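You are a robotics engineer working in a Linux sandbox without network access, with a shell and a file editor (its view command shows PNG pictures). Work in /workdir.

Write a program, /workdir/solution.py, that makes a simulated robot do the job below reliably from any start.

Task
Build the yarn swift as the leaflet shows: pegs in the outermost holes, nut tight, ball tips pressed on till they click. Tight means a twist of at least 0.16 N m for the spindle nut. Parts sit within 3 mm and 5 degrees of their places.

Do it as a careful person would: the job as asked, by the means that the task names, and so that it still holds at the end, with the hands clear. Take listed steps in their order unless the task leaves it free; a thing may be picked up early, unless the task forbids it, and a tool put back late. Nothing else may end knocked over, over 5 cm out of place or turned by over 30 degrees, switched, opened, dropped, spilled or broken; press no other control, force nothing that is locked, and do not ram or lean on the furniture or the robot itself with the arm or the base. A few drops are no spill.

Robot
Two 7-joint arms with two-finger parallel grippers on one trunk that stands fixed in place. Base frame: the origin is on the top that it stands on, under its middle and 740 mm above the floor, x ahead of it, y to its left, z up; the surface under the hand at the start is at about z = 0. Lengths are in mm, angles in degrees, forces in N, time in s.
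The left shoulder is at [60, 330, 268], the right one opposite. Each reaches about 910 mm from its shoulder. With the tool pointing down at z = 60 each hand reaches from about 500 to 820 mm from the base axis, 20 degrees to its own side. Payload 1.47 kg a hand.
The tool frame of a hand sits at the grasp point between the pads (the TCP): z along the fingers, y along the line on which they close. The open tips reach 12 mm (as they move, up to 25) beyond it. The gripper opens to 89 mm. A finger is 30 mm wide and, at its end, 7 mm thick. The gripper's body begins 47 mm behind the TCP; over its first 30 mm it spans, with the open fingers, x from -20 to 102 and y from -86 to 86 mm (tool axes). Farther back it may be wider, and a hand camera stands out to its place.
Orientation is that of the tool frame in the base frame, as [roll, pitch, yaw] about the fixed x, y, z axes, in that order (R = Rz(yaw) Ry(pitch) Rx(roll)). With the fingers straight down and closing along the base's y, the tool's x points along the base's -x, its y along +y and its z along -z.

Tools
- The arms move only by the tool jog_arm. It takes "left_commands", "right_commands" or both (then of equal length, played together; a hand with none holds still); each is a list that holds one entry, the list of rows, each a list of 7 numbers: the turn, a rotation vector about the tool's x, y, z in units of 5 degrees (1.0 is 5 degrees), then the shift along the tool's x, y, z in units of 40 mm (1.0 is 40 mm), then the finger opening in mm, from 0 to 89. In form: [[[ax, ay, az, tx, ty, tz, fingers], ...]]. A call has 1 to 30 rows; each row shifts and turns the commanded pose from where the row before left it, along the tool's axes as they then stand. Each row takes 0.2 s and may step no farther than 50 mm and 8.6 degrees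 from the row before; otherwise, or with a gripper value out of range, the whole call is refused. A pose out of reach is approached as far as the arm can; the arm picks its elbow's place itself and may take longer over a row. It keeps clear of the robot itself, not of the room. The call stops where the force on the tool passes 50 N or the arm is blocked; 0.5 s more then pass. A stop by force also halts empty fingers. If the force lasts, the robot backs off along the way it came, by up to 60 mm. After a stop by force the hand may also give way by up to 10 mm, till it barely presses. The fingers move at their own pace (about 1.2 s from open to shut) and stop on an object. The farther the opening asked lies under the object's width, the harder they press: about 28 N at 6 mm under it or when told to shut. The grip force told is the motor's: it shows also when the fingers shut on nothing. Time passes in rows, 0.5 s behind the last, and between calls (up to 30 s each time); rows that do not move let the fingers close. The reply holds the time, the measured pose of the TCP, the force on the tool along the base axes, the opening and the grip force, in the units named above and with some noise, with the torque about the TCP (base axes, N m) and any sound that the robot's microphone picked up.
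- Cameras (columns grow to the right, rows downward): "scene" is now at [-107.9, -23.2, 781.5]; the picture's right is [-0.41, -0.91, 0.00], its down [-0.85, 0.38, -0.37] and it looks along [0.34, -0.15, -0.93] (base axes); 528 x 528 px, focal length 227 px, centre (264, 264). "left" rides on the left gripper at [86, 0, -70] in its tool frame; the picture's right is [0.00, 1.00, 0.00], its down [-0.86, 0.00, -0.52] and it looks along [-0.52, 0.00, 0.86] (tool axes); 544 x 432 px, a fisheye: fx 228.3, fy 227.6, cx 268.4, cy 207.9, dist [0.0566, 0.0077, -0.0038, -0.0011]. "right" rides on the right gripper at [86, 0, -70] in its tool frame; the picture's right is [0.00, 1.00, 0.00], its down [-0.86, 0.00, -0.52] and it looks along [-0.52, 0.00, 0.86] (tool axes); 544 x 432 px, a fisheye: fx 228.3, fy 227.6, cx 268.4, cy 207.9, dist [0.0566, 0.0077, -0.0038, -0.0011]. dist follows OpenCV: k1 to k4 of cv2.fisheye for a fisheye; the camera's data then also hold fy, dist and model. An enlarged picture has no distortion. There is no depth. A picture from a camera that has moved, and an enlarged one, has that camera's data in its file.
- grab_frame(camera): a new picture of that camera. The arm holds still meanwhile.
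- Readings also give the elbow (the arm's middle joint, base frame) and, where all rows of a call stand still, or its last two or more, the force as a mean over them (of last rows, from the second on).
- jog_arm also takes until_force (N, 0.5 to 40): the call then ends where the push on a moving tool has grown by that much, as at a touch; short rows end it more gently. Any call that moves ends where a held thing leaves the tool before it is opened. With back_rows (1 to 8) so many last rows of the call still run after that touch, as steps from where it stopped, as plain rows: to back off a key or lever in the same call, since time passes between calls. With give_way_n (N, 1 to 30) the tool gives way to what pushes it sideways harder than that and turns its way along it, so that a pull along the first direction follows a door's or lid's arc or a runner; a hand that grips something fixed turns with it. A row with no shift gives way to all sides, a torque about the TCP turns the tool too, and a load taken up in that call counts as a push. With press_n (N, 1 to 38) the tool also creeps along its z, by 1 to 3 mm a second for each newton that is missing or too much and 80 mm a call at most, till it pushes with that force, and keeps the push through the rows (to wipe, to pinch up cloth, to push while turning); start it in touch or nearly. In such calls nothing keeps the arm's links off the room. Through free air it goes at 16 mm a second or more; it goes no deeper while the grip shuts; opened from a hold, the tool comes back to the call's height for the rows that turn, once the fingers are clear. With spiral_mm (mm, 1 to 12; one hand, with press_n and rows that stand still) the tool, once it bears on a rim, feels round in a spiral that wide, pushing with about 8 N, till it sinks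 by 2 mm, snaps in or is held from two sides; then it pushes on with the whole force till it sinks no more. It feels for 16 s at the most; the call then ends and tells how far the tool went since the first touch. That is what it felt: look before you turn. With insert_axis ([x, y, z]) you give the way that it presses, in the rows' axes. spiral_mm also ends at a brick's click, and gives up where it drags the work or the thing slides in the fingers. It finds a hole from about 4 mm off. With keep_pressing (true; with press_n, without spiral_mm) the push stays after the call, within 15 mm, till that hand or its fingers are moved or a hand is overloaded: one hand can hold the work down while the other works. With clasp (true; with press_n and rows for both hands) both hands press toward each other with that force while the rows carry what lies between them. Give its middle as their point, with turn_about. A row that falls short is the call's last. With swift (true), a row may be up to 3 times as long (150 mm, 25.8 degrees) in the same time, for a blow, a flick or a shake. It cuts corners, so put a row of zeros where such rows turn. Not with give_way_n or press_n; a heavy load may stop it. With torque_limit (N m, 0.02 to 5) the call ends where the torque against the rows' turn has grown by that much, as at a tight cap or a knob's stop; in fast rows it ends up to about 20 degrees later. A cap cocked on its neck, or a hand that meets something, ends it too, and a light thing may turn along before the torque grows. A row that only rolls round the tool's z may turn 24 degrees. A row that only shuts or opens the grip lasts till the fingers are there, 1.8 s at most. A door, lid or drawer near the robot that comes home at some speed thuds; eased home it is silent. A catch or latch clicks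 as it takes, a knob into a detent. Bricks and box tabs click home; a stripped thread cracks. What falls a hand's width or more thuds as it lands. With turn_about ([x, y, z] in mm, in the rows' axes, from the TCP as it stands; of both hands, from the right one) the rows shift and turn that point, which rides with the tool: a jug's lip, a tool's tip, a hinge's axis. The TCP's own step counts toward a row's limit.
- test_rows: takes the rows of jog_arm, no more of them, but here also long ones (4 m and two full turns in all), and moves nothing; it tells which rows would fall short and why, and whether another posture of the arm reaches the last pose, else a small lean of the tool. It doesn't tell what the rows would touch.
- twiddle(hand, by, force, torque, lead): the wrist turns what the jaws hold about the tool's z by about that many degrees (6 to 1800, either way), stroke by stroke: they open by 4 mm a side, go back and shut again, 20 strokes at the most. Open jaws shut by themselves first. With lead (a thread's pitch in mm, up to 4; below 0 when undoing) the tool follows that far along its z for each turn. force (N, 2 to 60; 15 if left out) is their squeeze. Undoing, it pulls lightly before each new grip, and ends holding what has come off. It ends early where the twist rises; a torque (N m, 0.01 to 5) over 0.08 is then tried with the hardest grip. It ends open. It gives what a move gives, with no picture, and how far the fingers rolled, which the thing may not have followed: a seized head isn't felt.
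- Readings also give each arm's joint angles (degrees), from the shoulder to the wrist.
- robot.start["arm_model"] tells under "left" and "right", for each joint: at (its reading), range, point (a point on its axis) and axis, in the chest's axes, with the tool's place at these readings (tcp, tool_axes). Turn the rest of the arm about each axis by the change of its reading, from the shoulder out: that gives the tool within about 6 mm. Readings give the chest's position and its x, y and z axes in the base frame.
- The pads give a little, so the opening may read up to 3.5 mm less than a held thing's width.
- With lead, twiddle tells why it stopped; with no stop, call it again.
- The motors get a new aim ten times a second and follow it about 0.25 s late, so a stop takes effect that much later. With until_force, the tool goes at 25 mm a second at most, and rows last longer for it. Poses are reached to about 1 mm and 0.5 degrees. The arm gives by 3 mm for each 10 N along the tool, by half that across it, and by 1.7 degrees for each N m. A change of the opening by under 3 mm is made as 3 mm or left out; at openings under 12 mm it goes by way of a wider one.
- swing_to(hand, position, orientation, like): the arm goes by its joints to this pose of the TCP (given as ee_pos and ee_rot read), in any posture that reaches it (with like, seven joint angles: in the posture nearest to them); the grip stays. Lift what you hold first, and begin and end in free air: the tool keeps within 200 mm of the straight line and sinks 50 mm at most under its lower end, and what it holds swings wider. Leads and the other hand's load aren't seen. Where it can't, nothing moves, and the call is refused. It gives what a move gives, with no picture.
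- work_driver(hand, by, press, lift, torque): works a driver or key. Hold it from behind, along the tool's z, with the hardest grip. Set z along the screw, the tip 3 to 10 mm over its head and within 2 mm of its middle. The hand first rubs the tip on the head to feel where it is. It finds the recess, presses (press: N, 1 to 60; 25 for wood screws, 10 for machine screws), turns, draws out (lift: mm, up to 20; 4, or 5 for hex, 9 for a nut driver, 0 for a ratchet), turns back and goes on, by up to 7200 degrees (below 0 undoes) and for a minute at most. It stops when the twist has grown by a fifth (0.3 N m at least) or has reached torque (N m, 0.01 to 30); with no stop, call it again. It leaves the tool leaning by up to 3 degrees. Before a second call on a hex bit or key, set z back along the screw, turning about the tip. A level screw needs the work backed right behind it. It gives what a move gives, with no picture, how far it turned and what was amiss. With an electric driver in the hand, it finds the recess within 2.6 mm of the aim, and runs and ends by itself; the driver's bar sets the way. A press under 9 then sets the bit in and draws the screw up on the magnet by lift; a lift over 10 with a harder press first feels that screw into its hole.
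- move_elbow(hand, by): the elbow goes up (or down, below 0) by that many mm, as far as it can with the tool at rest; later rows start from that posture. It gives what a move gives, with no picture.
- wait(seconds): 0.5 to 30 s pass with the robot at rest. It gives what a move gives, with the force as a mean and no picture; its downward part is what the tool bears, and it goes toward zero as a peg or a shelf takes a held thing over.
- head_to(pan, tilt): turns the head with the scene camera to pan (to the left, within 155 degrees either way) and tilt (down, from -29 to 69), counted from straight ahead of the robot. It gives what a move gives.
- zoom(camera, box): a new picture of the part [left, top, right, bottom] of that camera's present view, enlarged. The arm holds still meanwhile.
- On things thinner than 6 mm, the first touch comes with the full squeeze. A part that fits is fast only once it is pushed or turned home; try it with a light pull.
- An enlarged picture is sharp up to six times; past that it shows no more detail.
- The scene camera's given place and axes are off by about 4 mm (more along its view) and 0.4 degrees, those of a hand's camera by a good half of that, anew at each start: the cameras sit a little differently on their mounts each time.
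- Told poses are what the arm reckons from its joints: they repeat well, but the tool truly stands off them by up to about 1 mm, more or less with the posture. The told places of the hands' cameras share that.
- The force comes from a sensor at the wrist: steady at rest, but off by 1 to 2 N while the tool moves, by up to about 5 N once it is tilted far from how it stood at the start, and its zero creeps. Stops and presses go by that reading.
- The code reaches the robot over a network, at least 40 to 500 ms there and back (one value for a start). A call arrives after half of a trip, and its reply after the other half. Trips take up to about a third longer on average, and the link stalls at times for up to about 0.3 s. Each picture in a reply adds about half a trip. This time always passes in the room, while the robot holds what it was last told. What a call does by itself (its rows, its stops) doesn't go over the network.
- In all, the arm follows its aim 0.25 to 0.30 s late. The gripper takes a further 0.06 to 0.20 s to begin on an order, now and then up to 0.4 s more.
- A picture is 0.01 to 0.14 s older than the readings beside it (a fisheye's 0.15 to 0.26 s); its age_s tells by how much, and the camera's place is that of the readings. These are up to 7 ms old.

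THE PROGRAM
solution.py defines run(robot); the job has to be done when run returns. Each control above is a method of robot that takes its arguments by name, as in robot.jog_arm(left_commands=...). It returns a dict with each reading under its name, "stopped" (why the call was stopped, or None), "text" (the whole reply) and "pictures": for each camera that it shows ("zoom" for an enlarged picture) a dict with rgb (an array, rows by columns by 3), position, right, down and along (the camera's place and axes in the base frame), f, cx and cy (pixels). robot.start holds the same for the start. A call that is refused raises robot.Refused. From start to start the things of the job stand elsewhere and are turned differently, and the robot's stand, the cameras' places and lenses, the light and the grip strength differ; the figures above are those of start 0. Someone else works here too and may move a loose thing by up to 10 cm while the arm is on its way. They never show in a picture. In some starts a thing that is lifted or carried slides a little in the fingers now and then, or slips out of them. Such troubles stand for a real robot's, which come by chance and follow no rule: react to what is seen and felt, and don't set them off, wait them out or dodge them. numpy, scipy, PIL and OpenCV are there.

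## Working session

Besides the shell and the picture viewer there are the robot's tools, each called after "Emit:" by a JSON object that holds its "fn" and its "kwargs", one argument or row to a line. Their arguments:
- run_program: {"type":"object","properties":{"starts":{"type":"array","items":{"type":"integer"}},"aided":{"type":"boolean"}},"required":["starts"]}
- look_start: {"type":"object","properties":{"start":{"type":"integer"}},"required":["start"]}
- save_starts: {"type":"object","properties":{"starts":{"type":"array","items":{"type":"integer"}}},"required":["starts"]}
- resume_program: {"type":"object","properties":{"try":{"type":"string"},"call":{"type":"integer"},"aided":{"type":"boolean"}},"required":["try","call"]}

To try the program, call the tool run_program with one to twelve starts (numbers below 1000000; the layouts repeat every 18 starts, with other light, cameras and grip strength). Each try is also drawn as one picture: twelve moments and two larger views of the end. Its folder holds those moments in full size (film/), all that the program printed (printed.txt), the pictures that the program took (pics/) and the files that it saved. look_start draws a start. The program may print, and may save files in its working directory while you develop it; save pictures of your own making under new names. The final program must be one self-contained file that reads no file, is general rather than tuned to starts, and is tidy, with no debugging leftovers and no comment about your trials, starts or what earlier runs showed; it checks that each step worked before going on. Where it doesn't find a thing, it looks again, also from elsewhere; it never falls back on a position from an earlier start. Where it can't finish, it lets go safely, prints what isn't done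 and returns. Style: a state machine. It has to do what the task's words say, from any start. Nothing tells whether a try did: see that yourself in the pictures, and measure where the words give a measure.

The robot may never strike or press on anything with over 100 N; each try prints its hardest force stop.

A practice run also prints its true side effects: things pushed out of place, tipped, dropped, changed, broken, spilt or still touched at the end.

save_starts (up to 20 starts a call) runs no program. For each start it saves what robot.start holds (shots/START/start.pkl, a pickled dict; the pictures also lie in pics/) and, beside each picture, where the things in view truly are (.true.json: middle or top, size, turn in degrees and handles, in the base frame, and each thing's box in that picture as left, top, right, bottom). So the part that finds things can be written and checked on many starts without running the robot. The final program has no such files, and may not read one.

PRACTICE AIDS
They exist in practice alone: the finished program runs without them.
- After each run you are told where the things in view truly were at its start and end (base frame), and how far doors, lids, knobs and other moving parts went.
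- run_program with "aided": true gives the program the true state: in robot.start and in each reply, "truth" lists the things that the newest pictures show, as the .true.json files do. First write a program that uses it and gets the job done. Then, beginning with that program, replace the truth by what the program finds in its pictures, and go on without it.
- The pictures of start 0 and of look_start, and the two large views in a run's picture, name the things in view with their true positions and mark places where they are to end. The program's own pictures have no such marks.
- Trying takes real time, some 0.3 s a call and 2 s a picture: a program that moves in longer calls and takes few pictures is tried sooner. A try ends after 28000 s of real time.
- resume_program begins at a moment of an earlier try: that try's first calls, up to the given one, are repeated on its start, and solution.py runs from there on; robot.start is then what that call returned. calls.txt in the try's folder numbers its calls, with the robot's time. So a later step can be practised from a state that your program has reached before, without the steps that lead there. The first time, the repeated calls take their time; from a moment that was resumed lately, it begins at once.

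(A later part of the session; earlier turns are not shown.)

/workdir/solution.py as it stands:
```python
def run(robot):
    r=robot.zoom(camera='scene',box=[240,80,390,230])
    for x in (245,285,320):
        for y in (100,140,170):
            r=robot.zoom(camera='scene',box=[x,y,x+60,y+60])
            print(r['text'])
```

View /workdir/tmp/a.png

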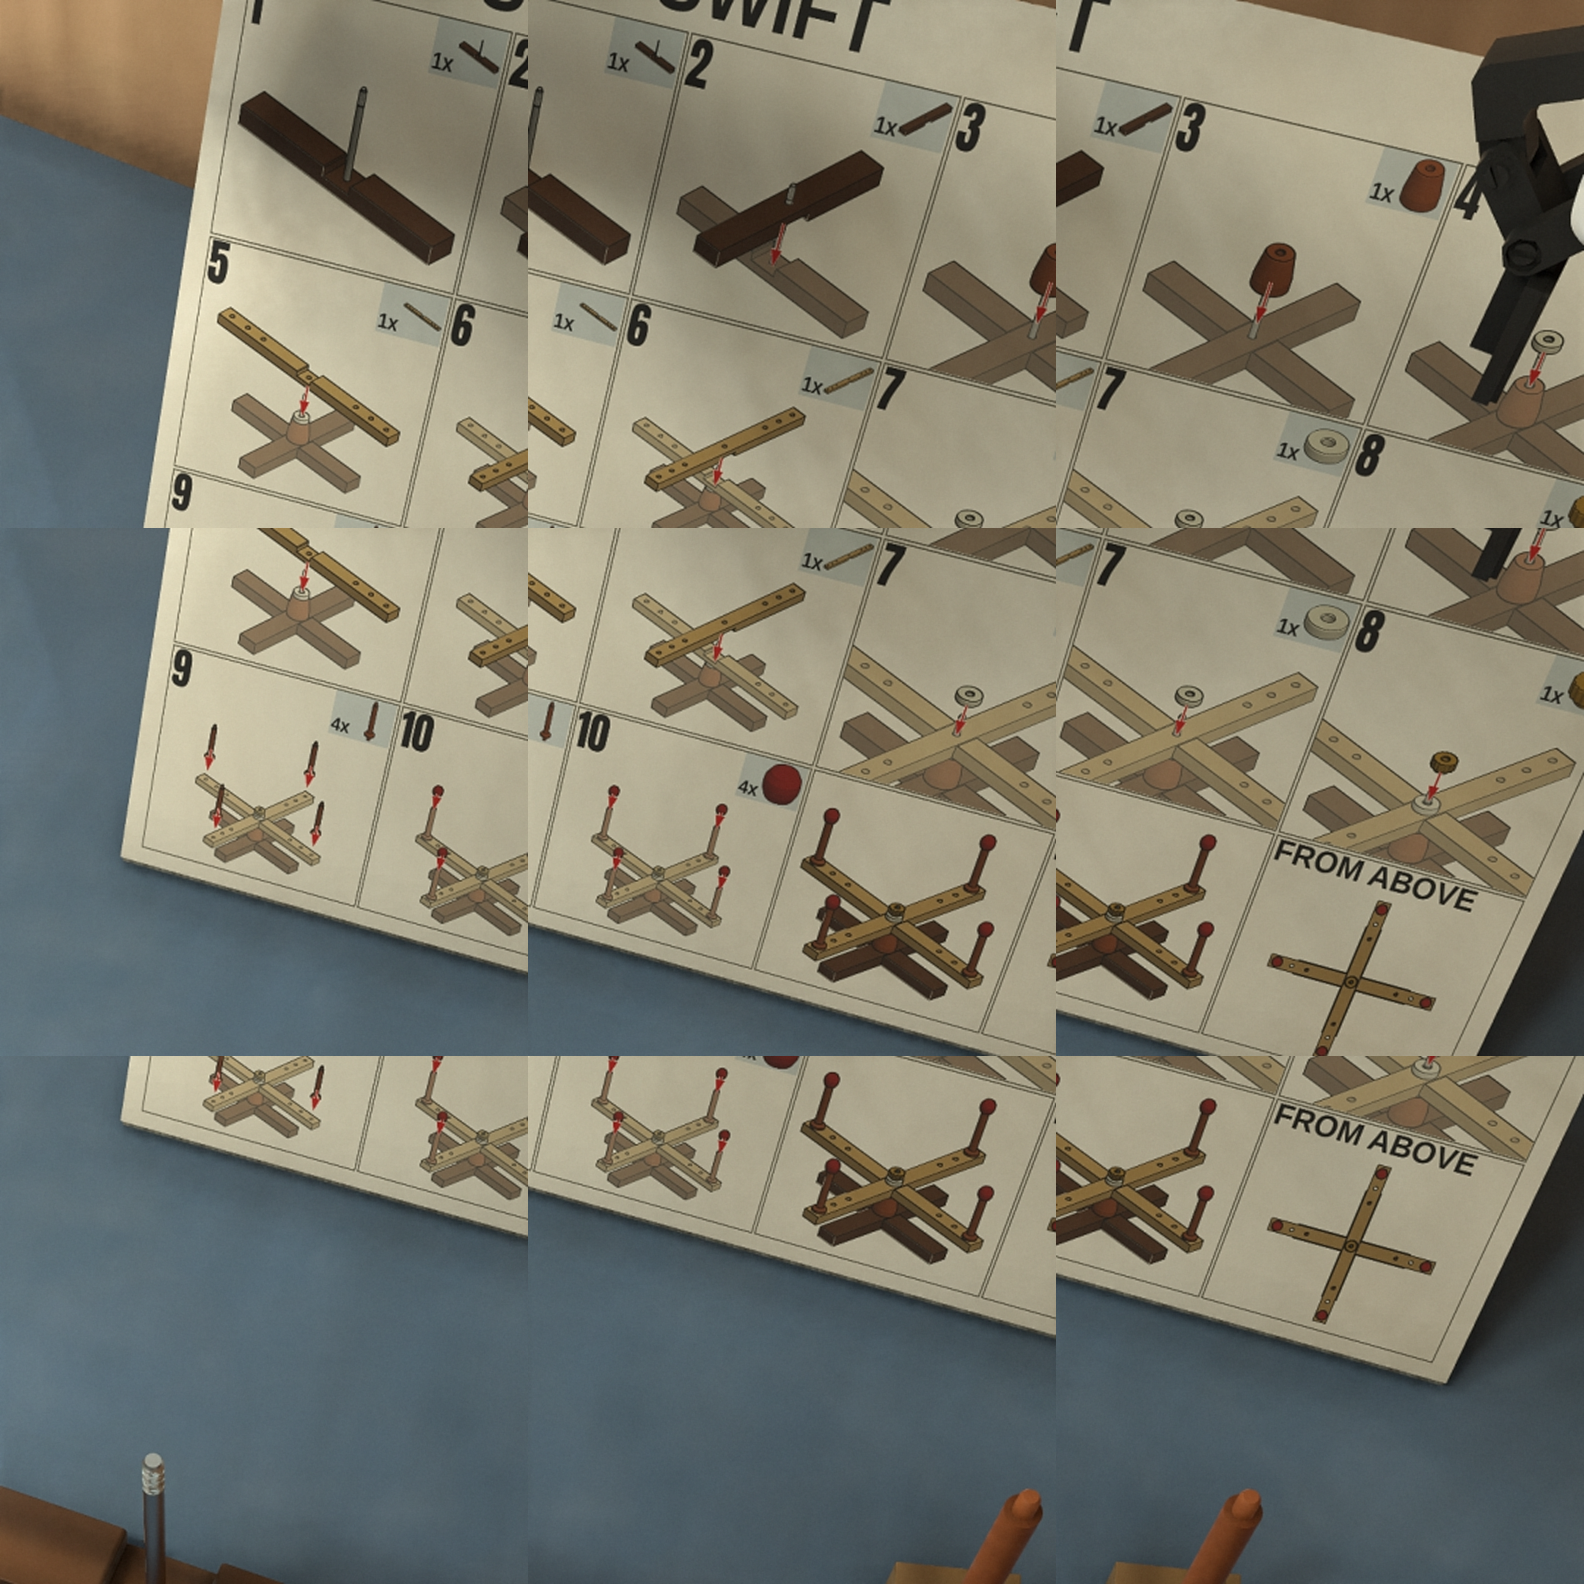

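```bash
cd /workdir; cat > tmp/ortho.py <<'E'
import pickle, numpy as np, cv2
def proj(p,P):
    d=P-p['position']; x=d@p['right']; y=d@p['down']; z=d@p['along']
    if p.get('model')=='fisheye':
        r=np.hypot(x,y); th=np.arctan2(r,z); k=p['dist']; t=th*(1+k[0]*th**2+k[1]*th**4+k[2]*th**6+k[3]*th**8)
        return p['f']*t*x/r+p['cx'], p['fy']*t*y/r+p['cy']
    return p['f']*x/z+p['cx'], p['f']*y/z+p['cy']
s=2.5
X,Y=np.meshgrid(np.arange(750,-100,-s),np.arange(900,-1050,-s),indexing='ij')
P=np.stack([X,Y,0*X+5],-1)
ims=[]
for st in range(18):
    d=pickle.load(open(f'shots/{st}/start.pkl','rb'))
    p=d['pictures']['scene']; u,v=proj(p,P)
    im=cv2.remap(p['rgb'],u.astype('f4'),v.astype('f4'),cv2.INTER_CUBIC)
    for x in range(0,750,200): cv2.line(im,(0,int((750-x)/s)),(im.shape[1],int((750-x)/s)),(255,255,0),1)
    for y in range(-1000,900,200): cv2.line(im,(int((900-y)/s),0),(int((900-y)/s),im.shape[0]),(255,255,0) if y else (255,0,0),1)
    cv2.putText(im,str(st),(5,25),0,1,(255,0,0),2)
    ims.append(im)
for k in range(2):
    a=ims[k*10:k*10+10]
    cv2.imwrite(f'tmp/m{k}.png',np.vstack([np.hstack(a[i:i+2]) for i in range(0,len(a),2)])[...,::-1])
E
python3 tmp/ortho.py
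```

```text
(no output)
```

View /workdir/tmp/m0.png

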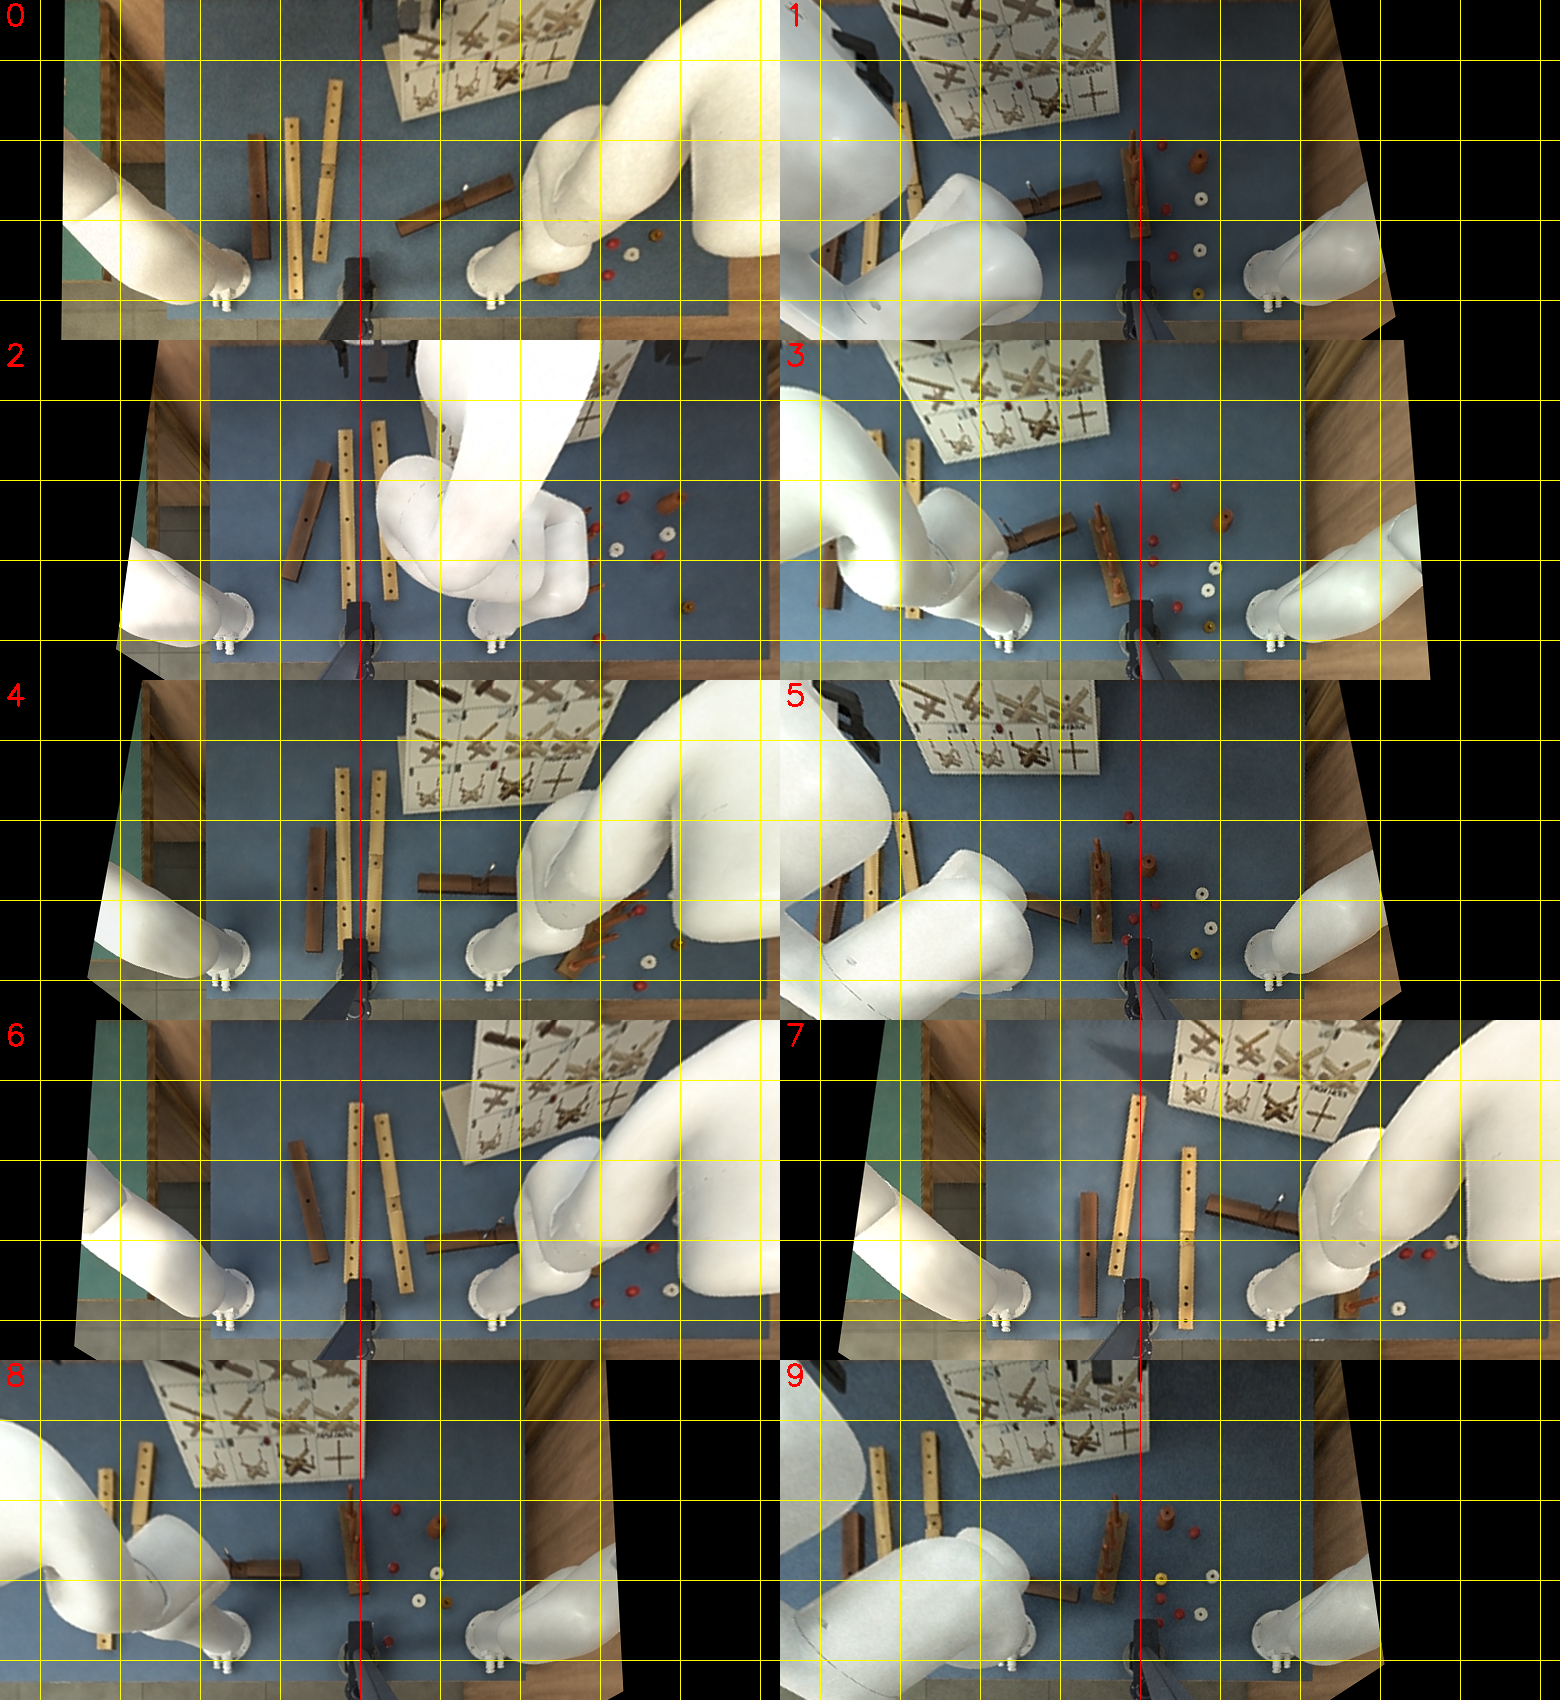

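View /workdir/tmp/m1.png

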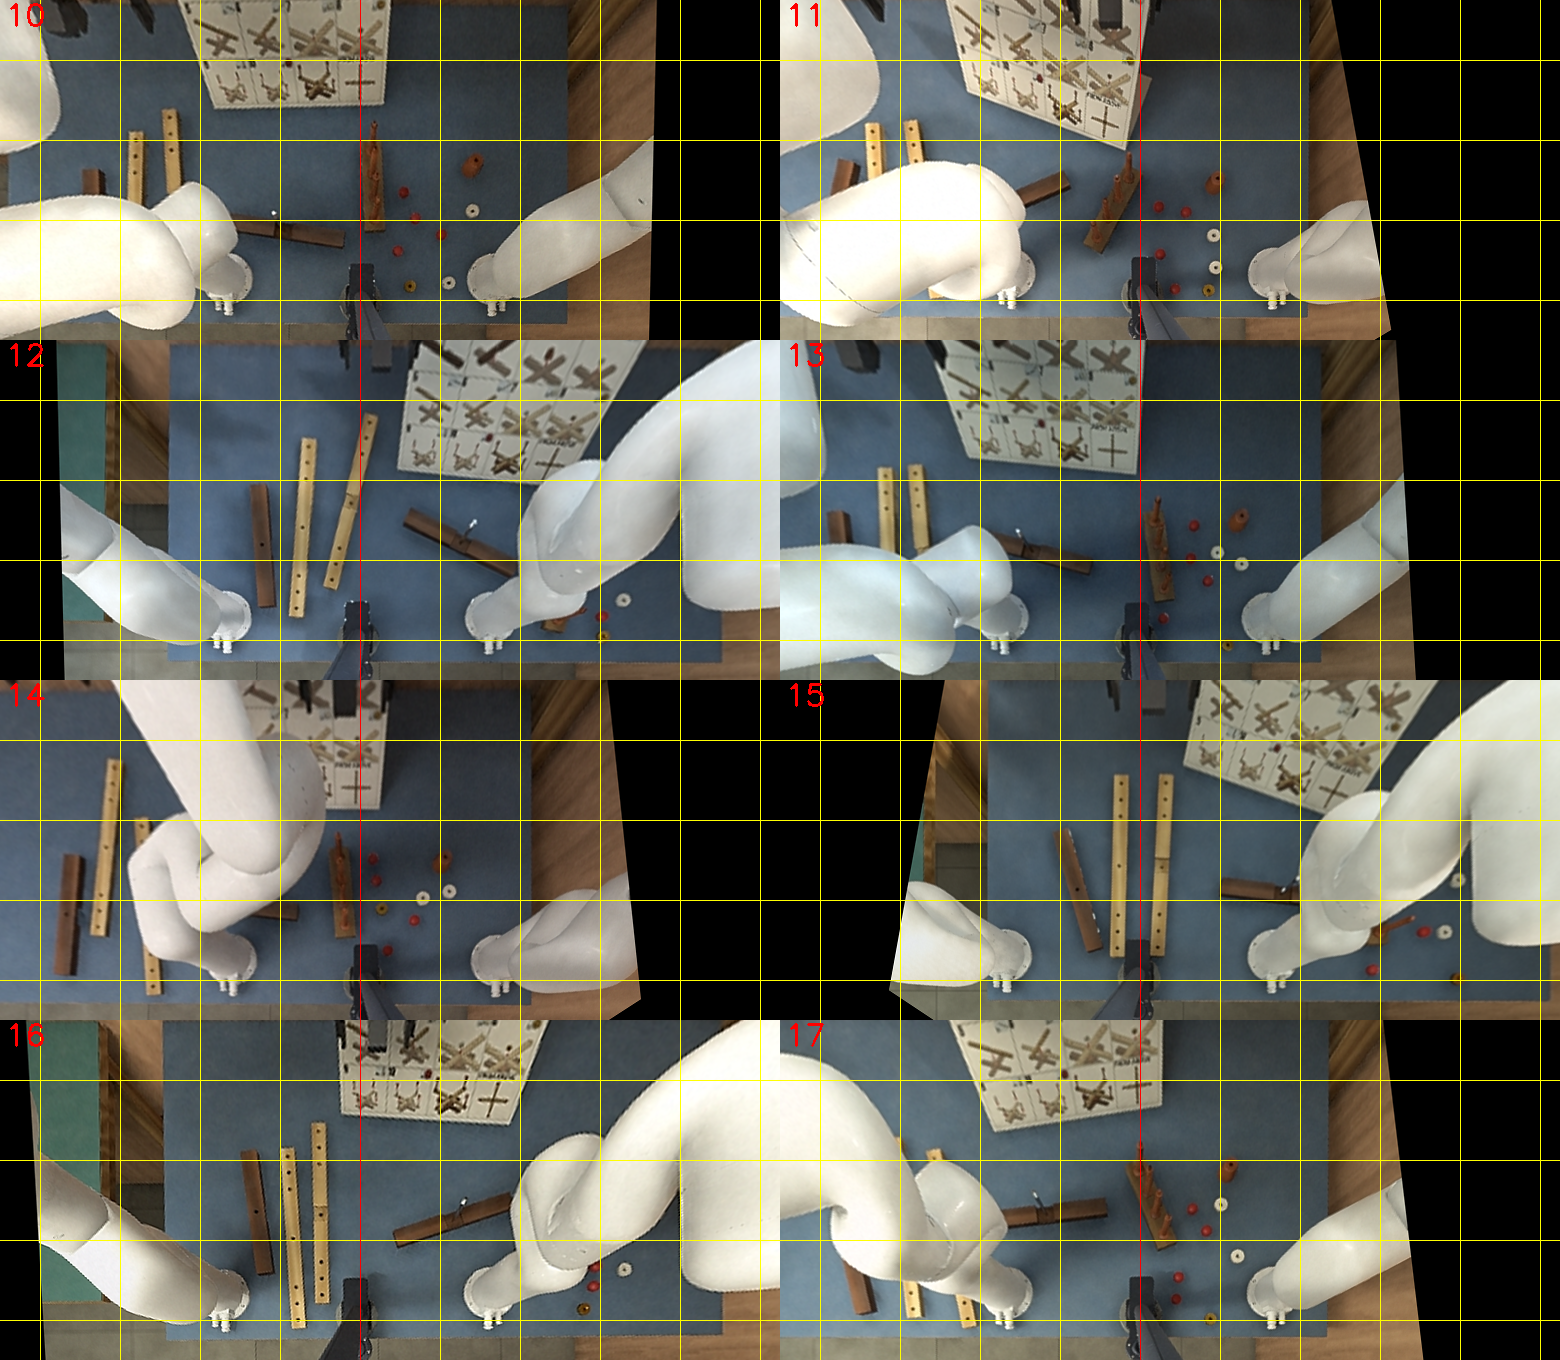

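```bash
cd /workdir; mkdir -p dev; cat > dev/base.py <<'E'
import math, time, pickle
import numpy as np
import cv2
from scipy.spatial.transform import Rotation as Rot

def rpy(a): return Rot.from_euler('xyz', a, degrees=True).as_matrix()
def down(yaw, tilt=0.0):
    """tool pointing down, camera side (tool x) toward heading yaw"""
    return Rot.from_euler('z', yaw, degrees=True).as_matrix() @ np.diag([1., -1, -1]) @ Rot.from_euler('y', tilt, degrees=True).as_matrix()
def pose(r, h): return np.array(r[h+'_ee_pos'], float), rpy(r[h+'_ee_rot'])
def row(p0, R0, p1, R1, w):
    return list(Rot.from_matrix(R0.T@R1).as_rotvec(degrees=True)/5) + list(R0.T@(p1-p0)/40) + [w]
def line(p0, R0, p1, R1, w, step=45, turn=8, n=None):
    p1=np.array(p1,float)
    rv = Rot.from_matrix(R0.T@R1).as_rotvec()
    n = n or max(1, math.ceil(np.linalg.norm(p1-p0)/step), math.ceil(np.degrees(np.linalg.norm(rv))/turn))
    ps = [(p0+(p1-p0)*k/n, R0@Rot.from_rotvec(rv*k/n).as_matrix()) for k in range(n+1)]
    return [[float(x) for x in row(*ps[k], *ps[k+1], w)] for k in range(n)]
E
cat dev/base.py > solution.py; cat >> solution.py <<'E'
def run(robot):
    r=robot.start
    for h,tg,yaw in [('right',(20,-200,10),180),('right',(20,-200,10),90),('right',(20,-200,10),0),('left',(20,-200,10),180),('left',(50,-70,10),180),('right',(50,-70,10),180),('right',(50,-70,10),0),('left',(230,270,60),180),('left',(230,270,60),0),('right',(230,270,60),180),('right',(300,500,60),180)]:
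        p,R=pose(r,h)
        q=np.array(tg,float); q2=q.copy(); q2[2]=200
        rows=line(p,R,q2,down(yaw),89,n=6)+line(q2,down(yaw),q,down(yaw),89,n=4)
        t=time.time()
        try:
            o=robot.test_rows(**{h+'_commands':[rows]})
            print(h,tg,yaw,round(time.time()-t,2),o['text'], [k for k in o])
        except robot.Refused as e: print('refused',e)
E
```

```text
(no output)
```

Emit:
{"fn": "run_program", "kwargs": {
  "starts": [17]
}}

```text
start 17: the program ran to its end; ended at 4 s after 11 calls; force stops 0; side effects: none; picture: runs/005_start17/film.png
truly, at the start (base frame, mm): 
truly, at the end (base frame, mm): 
(row 6: joint 1, 7 at its end (1 is at the shoulder); short by 65.0 mm and 24.0 degrees; no clear posture reaches the last pose from here; it does with the tool turned by [-21.0, -21.0, 0.0] degrees about the base axes) ['stopped', 'text', 'right hand would fall short', 'pictures']
left (20, -200, 10) 180 1.67 left hand would fall short: row 4, 5, 6, 7, 8, 9, 10 (row 4: the arm would meet the robot's body; short by 113.0 mm and 0.0 degrees; no clear posture reaches the last pose from here; it does with the tool turned by [-21.0, 21.0, 0.0] degrees about the base axes) ['stopped', 'text', 'left hand would fall short', 'pictures']
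left (50, -70, 10) 180 1.6 left hand would fall short: row 5, 6, 7, 8, 9, 10 (row 5: the arm would meet the robot's body; short by 96.0 mm and 0.0 degrees; no clear posture reaches the last pose from here) ['stopped', 'text', 'left hand would fall short', 'pictures']
right (50, -70, 10) 180 1.81 right hand would fall short: row 9, 10 (row 9: the arm would meet the robot's body; short by 5.0 mm and 0.0 degrees; no clear posture reaches the last pose from here) ['stopped', 'text', 'right hand would fall short', 'pictures']
right (50, -70, 10) 0 1.32 right hand would fall short: row 6, 7, 8, 9, 10 (row 6: joint 2, 7 at its end (1 is at the shoulder); short by 60.0 mm and 25.0 degrees; no clear posture reaches the last pose from here) ['stopped', 'text', 'right hand would fall short', 'pictures']
left (230, 270, 60) 180 1.14 left hand would fall short: row 6, 10 (row 6: the arm would meet the robot's body; short by 25.0 mm and 0.0 degrees; another posture of the arm reaches the last pose) ['stopped', 'text', 'left hand would fall short', 'pictures']
left (230, 270, 60) 0 1.44 left hand would fall short: row 4, 5, 6, 7, 8, 9, 10 (row 4: the arm would meet the robot's body; short by 47.0 mm and 28.0 degrees; another posture of the arm reaches the last pose) ['stopped', 'text', 'left hand would fall short', 'pictures']
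right (230, 270, 60) 180 1.68 right hand would fall short: row 5, 6, 7, 8, 9, 10 (row 5: the arm would meet the other arm; short by 4.0 mm and 0.0 degrees; another posture of the arm reaches the last pose) ['stopped', 'text', 'right hand would fall short', 'pictures']
right (300, 500, 60) 180 1.5 right hand would fall short: row 4, 5, 6, 7, 8, 9, 10 (row 4: the arm is stretched; short by 54.0 mm and 0.0 degrees; no clear posture reaches the last pose from here) ['stopped', 'text', 'right hand would fall short', 'pictures']
```

```bash
cd /workdir; cat >> dev/base.py <<'E'

def project(c, P):
    d = np.asarray(P, float)-c['position']; x = d@c['right']; y = d@c['down']; z = d@c['along']
    if c.get('model') == 'fisheye':
        r = np.hypot(x, y)+1e-9; th = np.arctan2(r, z); k = c['dist']
        t = th*(1+k[0]*th**2+k[1]*th**4+k[2]*th**6+k[3]*th**8)
        return np.stack([c['f']*t*x/r+c['cx'], c['fy']*t*y/r+c['cy']], -1)
    return np.stack([c['f']*x/z+c['cx'], c['f']*y/z+c['cy']], -1)

class X:
    def __init__(s, robot):
        s.r = robot; s.last = robot.start; s.w = {'left': 89, 'right': 89}
        s.cam0 = {}
        for h in ('left', 'right'):
            p, R = pose(robot.start, h); c = robot.start['pictures'][h]
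            s.cam0[h] = dict(c, position=R.T@(c['position']-p), **{k: R.T@c[k] for k in ('right', 'down', 'along')})
    def call(s, name, **k):
        t = time.time()
        o = getattr(s.r, name)(**k)
        if 'left_ee_pos' in o: s.last = o
        print(name, {a: b for a, b in k.items() if 'commands' not in a}, 'real %.1f' % (time.time()-t), 'stopped', o.get('stopped'), list(o['pictures']), o.get('time_s'))
        return o
    def show(s, h):
        print('   ', {k[len(h)+1:]: v for k, v in s.last.items() if k.startswith(h)})
    def move(s, h, p1, R1=None, w=None, step=45, n=None, **k):
        p, R = pose(s.last, h)
        if w is not None: s.w[h] = w
        rows = line(p, R, p1, R if R1 is None else R1, s.w[h], step=step, n=n)
        o = s.call('jog_arm', **{h+'_commands': [rows]}, **k); s.show(h); return o
    def swing(s, h, p, R, **k):
        o = s.call('swing_to', hand=h, position=[float(x) for x in p], orientation=[float(x) for x in Rot.from_matrix(R).as_euler('xyz', degrees=True)], **k); s.show(h); return o
    def cam(s, h):
        p, R = pose(s.last, h); c = s.cam0[h]
        return dict(c, position=p+R@c['position'], **{k: R@c[k] for k in ('right', 'down', 'along')})
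    def zoom(s, h, P, rad):
        c = s.cam(h); u = project(c, P); r = rad*c['f']/np.linalg.norm(np.array(P)-c['position'])
        return s.call('zoom', camera=h, box=[int(u[0]-r), int(u[1]-r), int(u[0]+r), int(u[1]+r)])['pictures']['zoom']
E
cat dev/base.py > solution.py; cat >> solution.py <<'E'
def run(robot):
    x=X(robot)
    o=x.move('right',(350,-170,150),down(180))
    print(o['text'])
    x.call('grab_frame',camera='right')
    for P,r in [((355,-215,20),40),((287,-202,5),30),((277,-130,10),30),((300,-30,60),130),((350,-10,110),30),((350,-10,30),30)]:
        x.zoom('right',P,r)
    x.move('right',(330,100,160),down(180))
    x.zoom('right',(262,237,50),70)
    x.zoom('right',(262,237,110),25)
    x.move('right',(350,-170,250),down(180))
    x.move('left',(350,600,200),down(180))
    x.call('grab_frame',camera='left')
    x.call('head_to',pan=0,tilt=69)
    x.call('head_to',pan=-120,tilt=50)
    x.call('grab_frame',camera='scene')
E
```

```text
(no output)
```

Emit:
{"fn": "run_program", "kwargs": {
  "starts": [17]
}}

```text
start 17: the program crashed; ended at 5 s after 6 calls; force stops 0; side effects: none; picture: runs/006_start17/film.png
truly, at the start (base frame, mm): 
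truly, at the end (base frame, mm): 
jog_arm {} real 4.2 stopped None [] 2.0
    {'ee_pos': [349.8, -171.4, 149.7], 'ee_rot': [179.9, 0.0, -180.0], 'contact_force': [-0.3, -0.4, -0.3], 'ft_torque': [0.06, -0.03, 0.0], 'width': 88.8, 'finger_force': 0.1, 'joint angles': [23.0, -21.2, 5.7, 151.6, 2.7, 49.4, -153.5], 'elbow': [4.9, -348.1, 559.9], "joints allow a turn about the tool's z of": [360.0, -30.0]}
time_s: 2.0
left_ee_pos: [439.6, 433.6, 338.1]
left_ee_rot: [-180.0, 0.0, -180.0]
left_contact_force: [0.1, 0.0, 0.2]
left_ft_torque: [-0.01, 0.02, 0.0]
left_width: 88.8
left_finger_force: 0.0
left_joint angles: [-50.9, -19.4, 29.6, 115.6, 9.6, 81.7, 155.8]
left_elbow: [45.8, 270.8, 560.0]
right_ee_pos: [349.8, -171.4, 149.7]
right_ee_rot: [179.9, 0.0, -180.0]
right_contact_force: [-0.3, -0.4, -0.3]
right_ft_torque: [0.06, -0.03, 0.0]
right_width: 88.8
right_finger_force: 0.1
right_joint angles: [23.0, -21.2, 5.7, 151.6, 2.7, 49.4, -153.5]
right_elbow: [4.9, -348.1, 559.9]
right joints allow a turn about the tool's z of: [360.0, -30.0]
chest position: [-0.0, 0.1, 267.8]
chest axes: [[1.0, -0.0001, 0.0], [0.0001, 1.0, 0.0], [0.0, 0.0, 1.0]]
head pan, tilt: [28.2, 68.8]
grab_frame {'camera': 'right'} real 2.1 stopped None ['right'] None
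zoom {'camera': 'right', 'box': [183, 141, 265, 223]} real 2.4 stopped None ['zoom'] None
zoom {'camera': 'right', 'box': [204, 77, 267, 140]} real 2.1 stopped None ['zoom'] None
zoom {'camera': 'right', 'box': [284, 67, 348, 131]} real 2.3 stopped None ['zoom'] None
Traceback (most recent call last):
  File "solution.py", line 62, in run
    x.zoom('right',P,r)
    ~~~~~~^^^^^^^^^^^^^
  File "solution.py", line 55, in zoom
    return s.call('zoom', camera=h, box=[int(u[0]-r), int(u[1]-r), int(u[0]+r), int(u[1]+r)])['pictures']['zoom']
           ~~~~~~^^^^^^^^^^^^^^^^^^^^^^^^^^^^^^^^^^^^^^^^^^^^^^^^^^^^^^^^^^^^^^^^^^^^^^^^^^^^
  File "solution.py", line 37, in call
    o = getattr(s.r, name)(**k)
Refused: 576 is not a number from 0 to 544
```

```bash
cd /workdir; python3 - <<'E'
s=open('dev/base.py').read()
s=s.replace("box=[int(u[0]-r), int(u[1]-r), int(u[0]+r), int(u[1]+r)])","box=[max(0,int(u[0]-r)), max(0,int(u[1]-r)), min(544,int(u[0]+r)), min(432,int(u[1]+r))])")
open('dev/base.py','w').write(s)
E
cat dev/base.py > solution.py; cat >> solution.py <<'E'
def run(robot):
    x=X(robot)
    o=x.move('right',(350,-170,150),down(180))
    x.call('grab_frame',camera='right')
    for P,r in [((355,-215,20),40),((287,-202,5),30),((277,-130,10),30),((300,-30,60),130),((350,-10,110),30),((350,-10,30),30)]:
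        x.zoom('right',P,r)
    x.move('right',(330,100,160),down(180))
    x.zoom('right',(262,237,50),70)
    x.zoom('right',(262,237,110),25)
    x.move('right',(350,-170,250),down(180))
    x.move('left',(350,600,200),down(180))
    x.call('grab_frame',camera='left')
    x.call('head_to',pan=0,tilt=69)
    x.call('grab_frame',camera='scene')
    x.call('head_to',pan=-120,tilt=50)
    x.call('grab_frame',camera='scene')
E
cat > dev/mont.py <<'E'
import sys,glob,os
from PIL import Image, ImageDraw
# usage: mont.py rundir out cols size idx...
d,out,cols,size=sys.argv[1],sys.argv[2],int(sys.argv[3]),int(sys.argv[4])
fs=sorted(glob.glob(d+'/pics/*.png'))
sel=[]
for a in sys.argv[5:]:
    if '-' in a: lo,hi=map(int,a.split('-')); sel+=range(lo,hi+1)
    else: sel.append(int(a))
if sel: fs=[f for i in sel for f in fs if int(os.path.basename(f).split('_')[0])==i]
rows=(len(fs)+cols-1)//cols
W=Image.new('RGB',(size*cols,size*rows))
for i,f in enumerate(fs):
    im=Image.open(f).convert('RGB'); k=size/max(im.size); im=im.resize((int(im.size[0]*k),int(im.size[1]*k)),Image.LANCZOS)
    ImageDraw.Draw(im).text((3,3),os.path.basename(f)[:-4],fill=(255,255,0))
    W.paste(im,(size*(i%cols),size*(i//cols)))
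W.save(out)
E
```

```text
(no output)
```

Emit:
{"fn": "run_program", "kwargs": {
  "starts": [17]
}}

```text
start 17: the program ran to its end; ended at 22 s after 18 calls; force stops 0; side effects: none; picture: runs/007_start17/film.png
truly, at the start (base frame, mm): 
truly, at the end (base frame, mm): 
 -180.0], 'contact_force': [-0.3, -0.4, -0.1], 'ft_torque': [0.06, -0.03, -0.01], 'width': 88.8, 'finger_force': 0.1, 'joint angles': [23.0, -21.1, 5.7, 151.6, 2.8, 49.4, -153.5], 'elbow': [4.9, -347.1, 559.9], "joints allow a turn about the tool's z of": [360.0, -30.0]}
grab_frame {'camera': 'right'} real 1.8 stopped None ['right'] None
zoom {'camera': 'right', 'box': [183, 141, 264, 223]} real 2.1 stopped None ['zoom'] None
zoom {'camera': 'right', 'box': [204, 77, 266, 140]} real 1.8 stopped None ['zoom'] None
zoom {'camera': 'right', 'box': [283, 66, 347, 130]} real 2.2 stopped None ['zoom'] None
zoom {'camera': 'right', 'box': [302, 9, 544, 282]} real 2.1 stopped None ['zoom'] None
zoom {'camera': 'right', 'box': [441, 197, 505, 261]} real 1.9 stopped None ['zoom'] None
zoom {'camera': 'right', 'box': [397, 159, 449, 210]} real 2.2 stopped None ['zoom'] None
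jog_arm {} real 6.4 stopped None [] 9.3
    {'ee_pos': [330.6, 99.6, 160.1], 'ee_rot': [180.0, 0.0, -180.0], 'contact_force': [-0.1, -0.1, 0.0], 'ft_torque': [0.03, -0.01, 0.0], 'width': 88.8, 'finger_force': 0.0, 'joint angles': [36.2, 12.2, 22.8, 114.5, -5.8, 54.3, -118.0], 'elbow': [136.1, -248.9, 544.3], "joints allow a turn about the tool's z of": [300.0, -60.0]}
zoom {'camera': 'right', 'box': [357, 49, 497, 189]} real 1.9 stopped None ['zoom'] None
zoom {'camera': 'right', 'box': [446, 106, 507, 168]} real 2.1 stopped None ['zoom'] None
jog_arm {} real 6.2 stopped None [] 13.7
    {'ee_pos': [350.6, -167.6, 250.0], 'ee_rot': [180.0, 0.0, -180.0], 'contact_force': [-0.2, 0.0, -0.2], 'ft_torque': [0.01, -0.03, -0.01], 'width': 88.8, 'finger_force': 0.0, 'joint angles': [23.5, -27.8, 4.9, 139.5, 2.4, 68.3, -153.1], 'elbow': [-25.1, -362.0, 552.0], "joints allow a turn about the tool's z of": [360.0, -30.0]}
jog_arm {} real 4.5 stopped None [] 15.8
    {'ee_pos': [349.7, 599.8, 200.2], 'ee_rot': [-179.8, 0.0, -180.0], 'contact_force': [-0.3, 0.0, 0.6], 'ft_torque': [-0.01, -0.05, 0.0], 'width': 88.8, 'finger_force': 0.1, 'joint angles': [-58.7, -12.5, 15.0, 134.5, 3.9, 57.8, 133.8], 'elbow': [64.1, 311.0, 565.1], "joints allow a turn about the tool's z of": [320.0, -40.0]}
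grab_frame {'camera': 'left'} real 1.8 stopped None ['left'] None
head_to {'pan': 0, 'tilt': 69} real 3.7 stopped None [] 18.0
grab_frame {'camera': 'scene'} real 1.4 stopped None ['scene'] None
head_to {'pan': -120, 'tilt': 50} real 5.2 stopped None [] 21.3
grab_frame {'camera': 'scene'} real 1.4 stopped None ['scene'] None
```

```bash
cd /workdir; ls runs/007_start17/pics/*.png; python3 dev/mont.py runs/007_start17 tmp/a.png 4 480 1-30
```

```text
runs/007_start17/pics/000_left.png
runs/007_start17/pics/000_right.png
runs/007_start17/pics/000_scene.png
runs/007_start17/pics/002_right.png
runs/007_start17/pics/003_zoom.png
runs/007_start17/pics/004_zoom.png
runs/007_start17/pics/005_zoom.png
runs/007_start17/pics/006_zoom.png
runs/007_start17/pics/007_zoom.png
runs/007_start17/pics/009_zoom.png
runs/007_start17/pics/011_zoom.png
runs/007_start17/pics/012_zoom.png
runs/007_start17/pics/016_left.png
runs/007_start17/pics/018_scene.png
runs/007_start17/pics/020_scene.png
```

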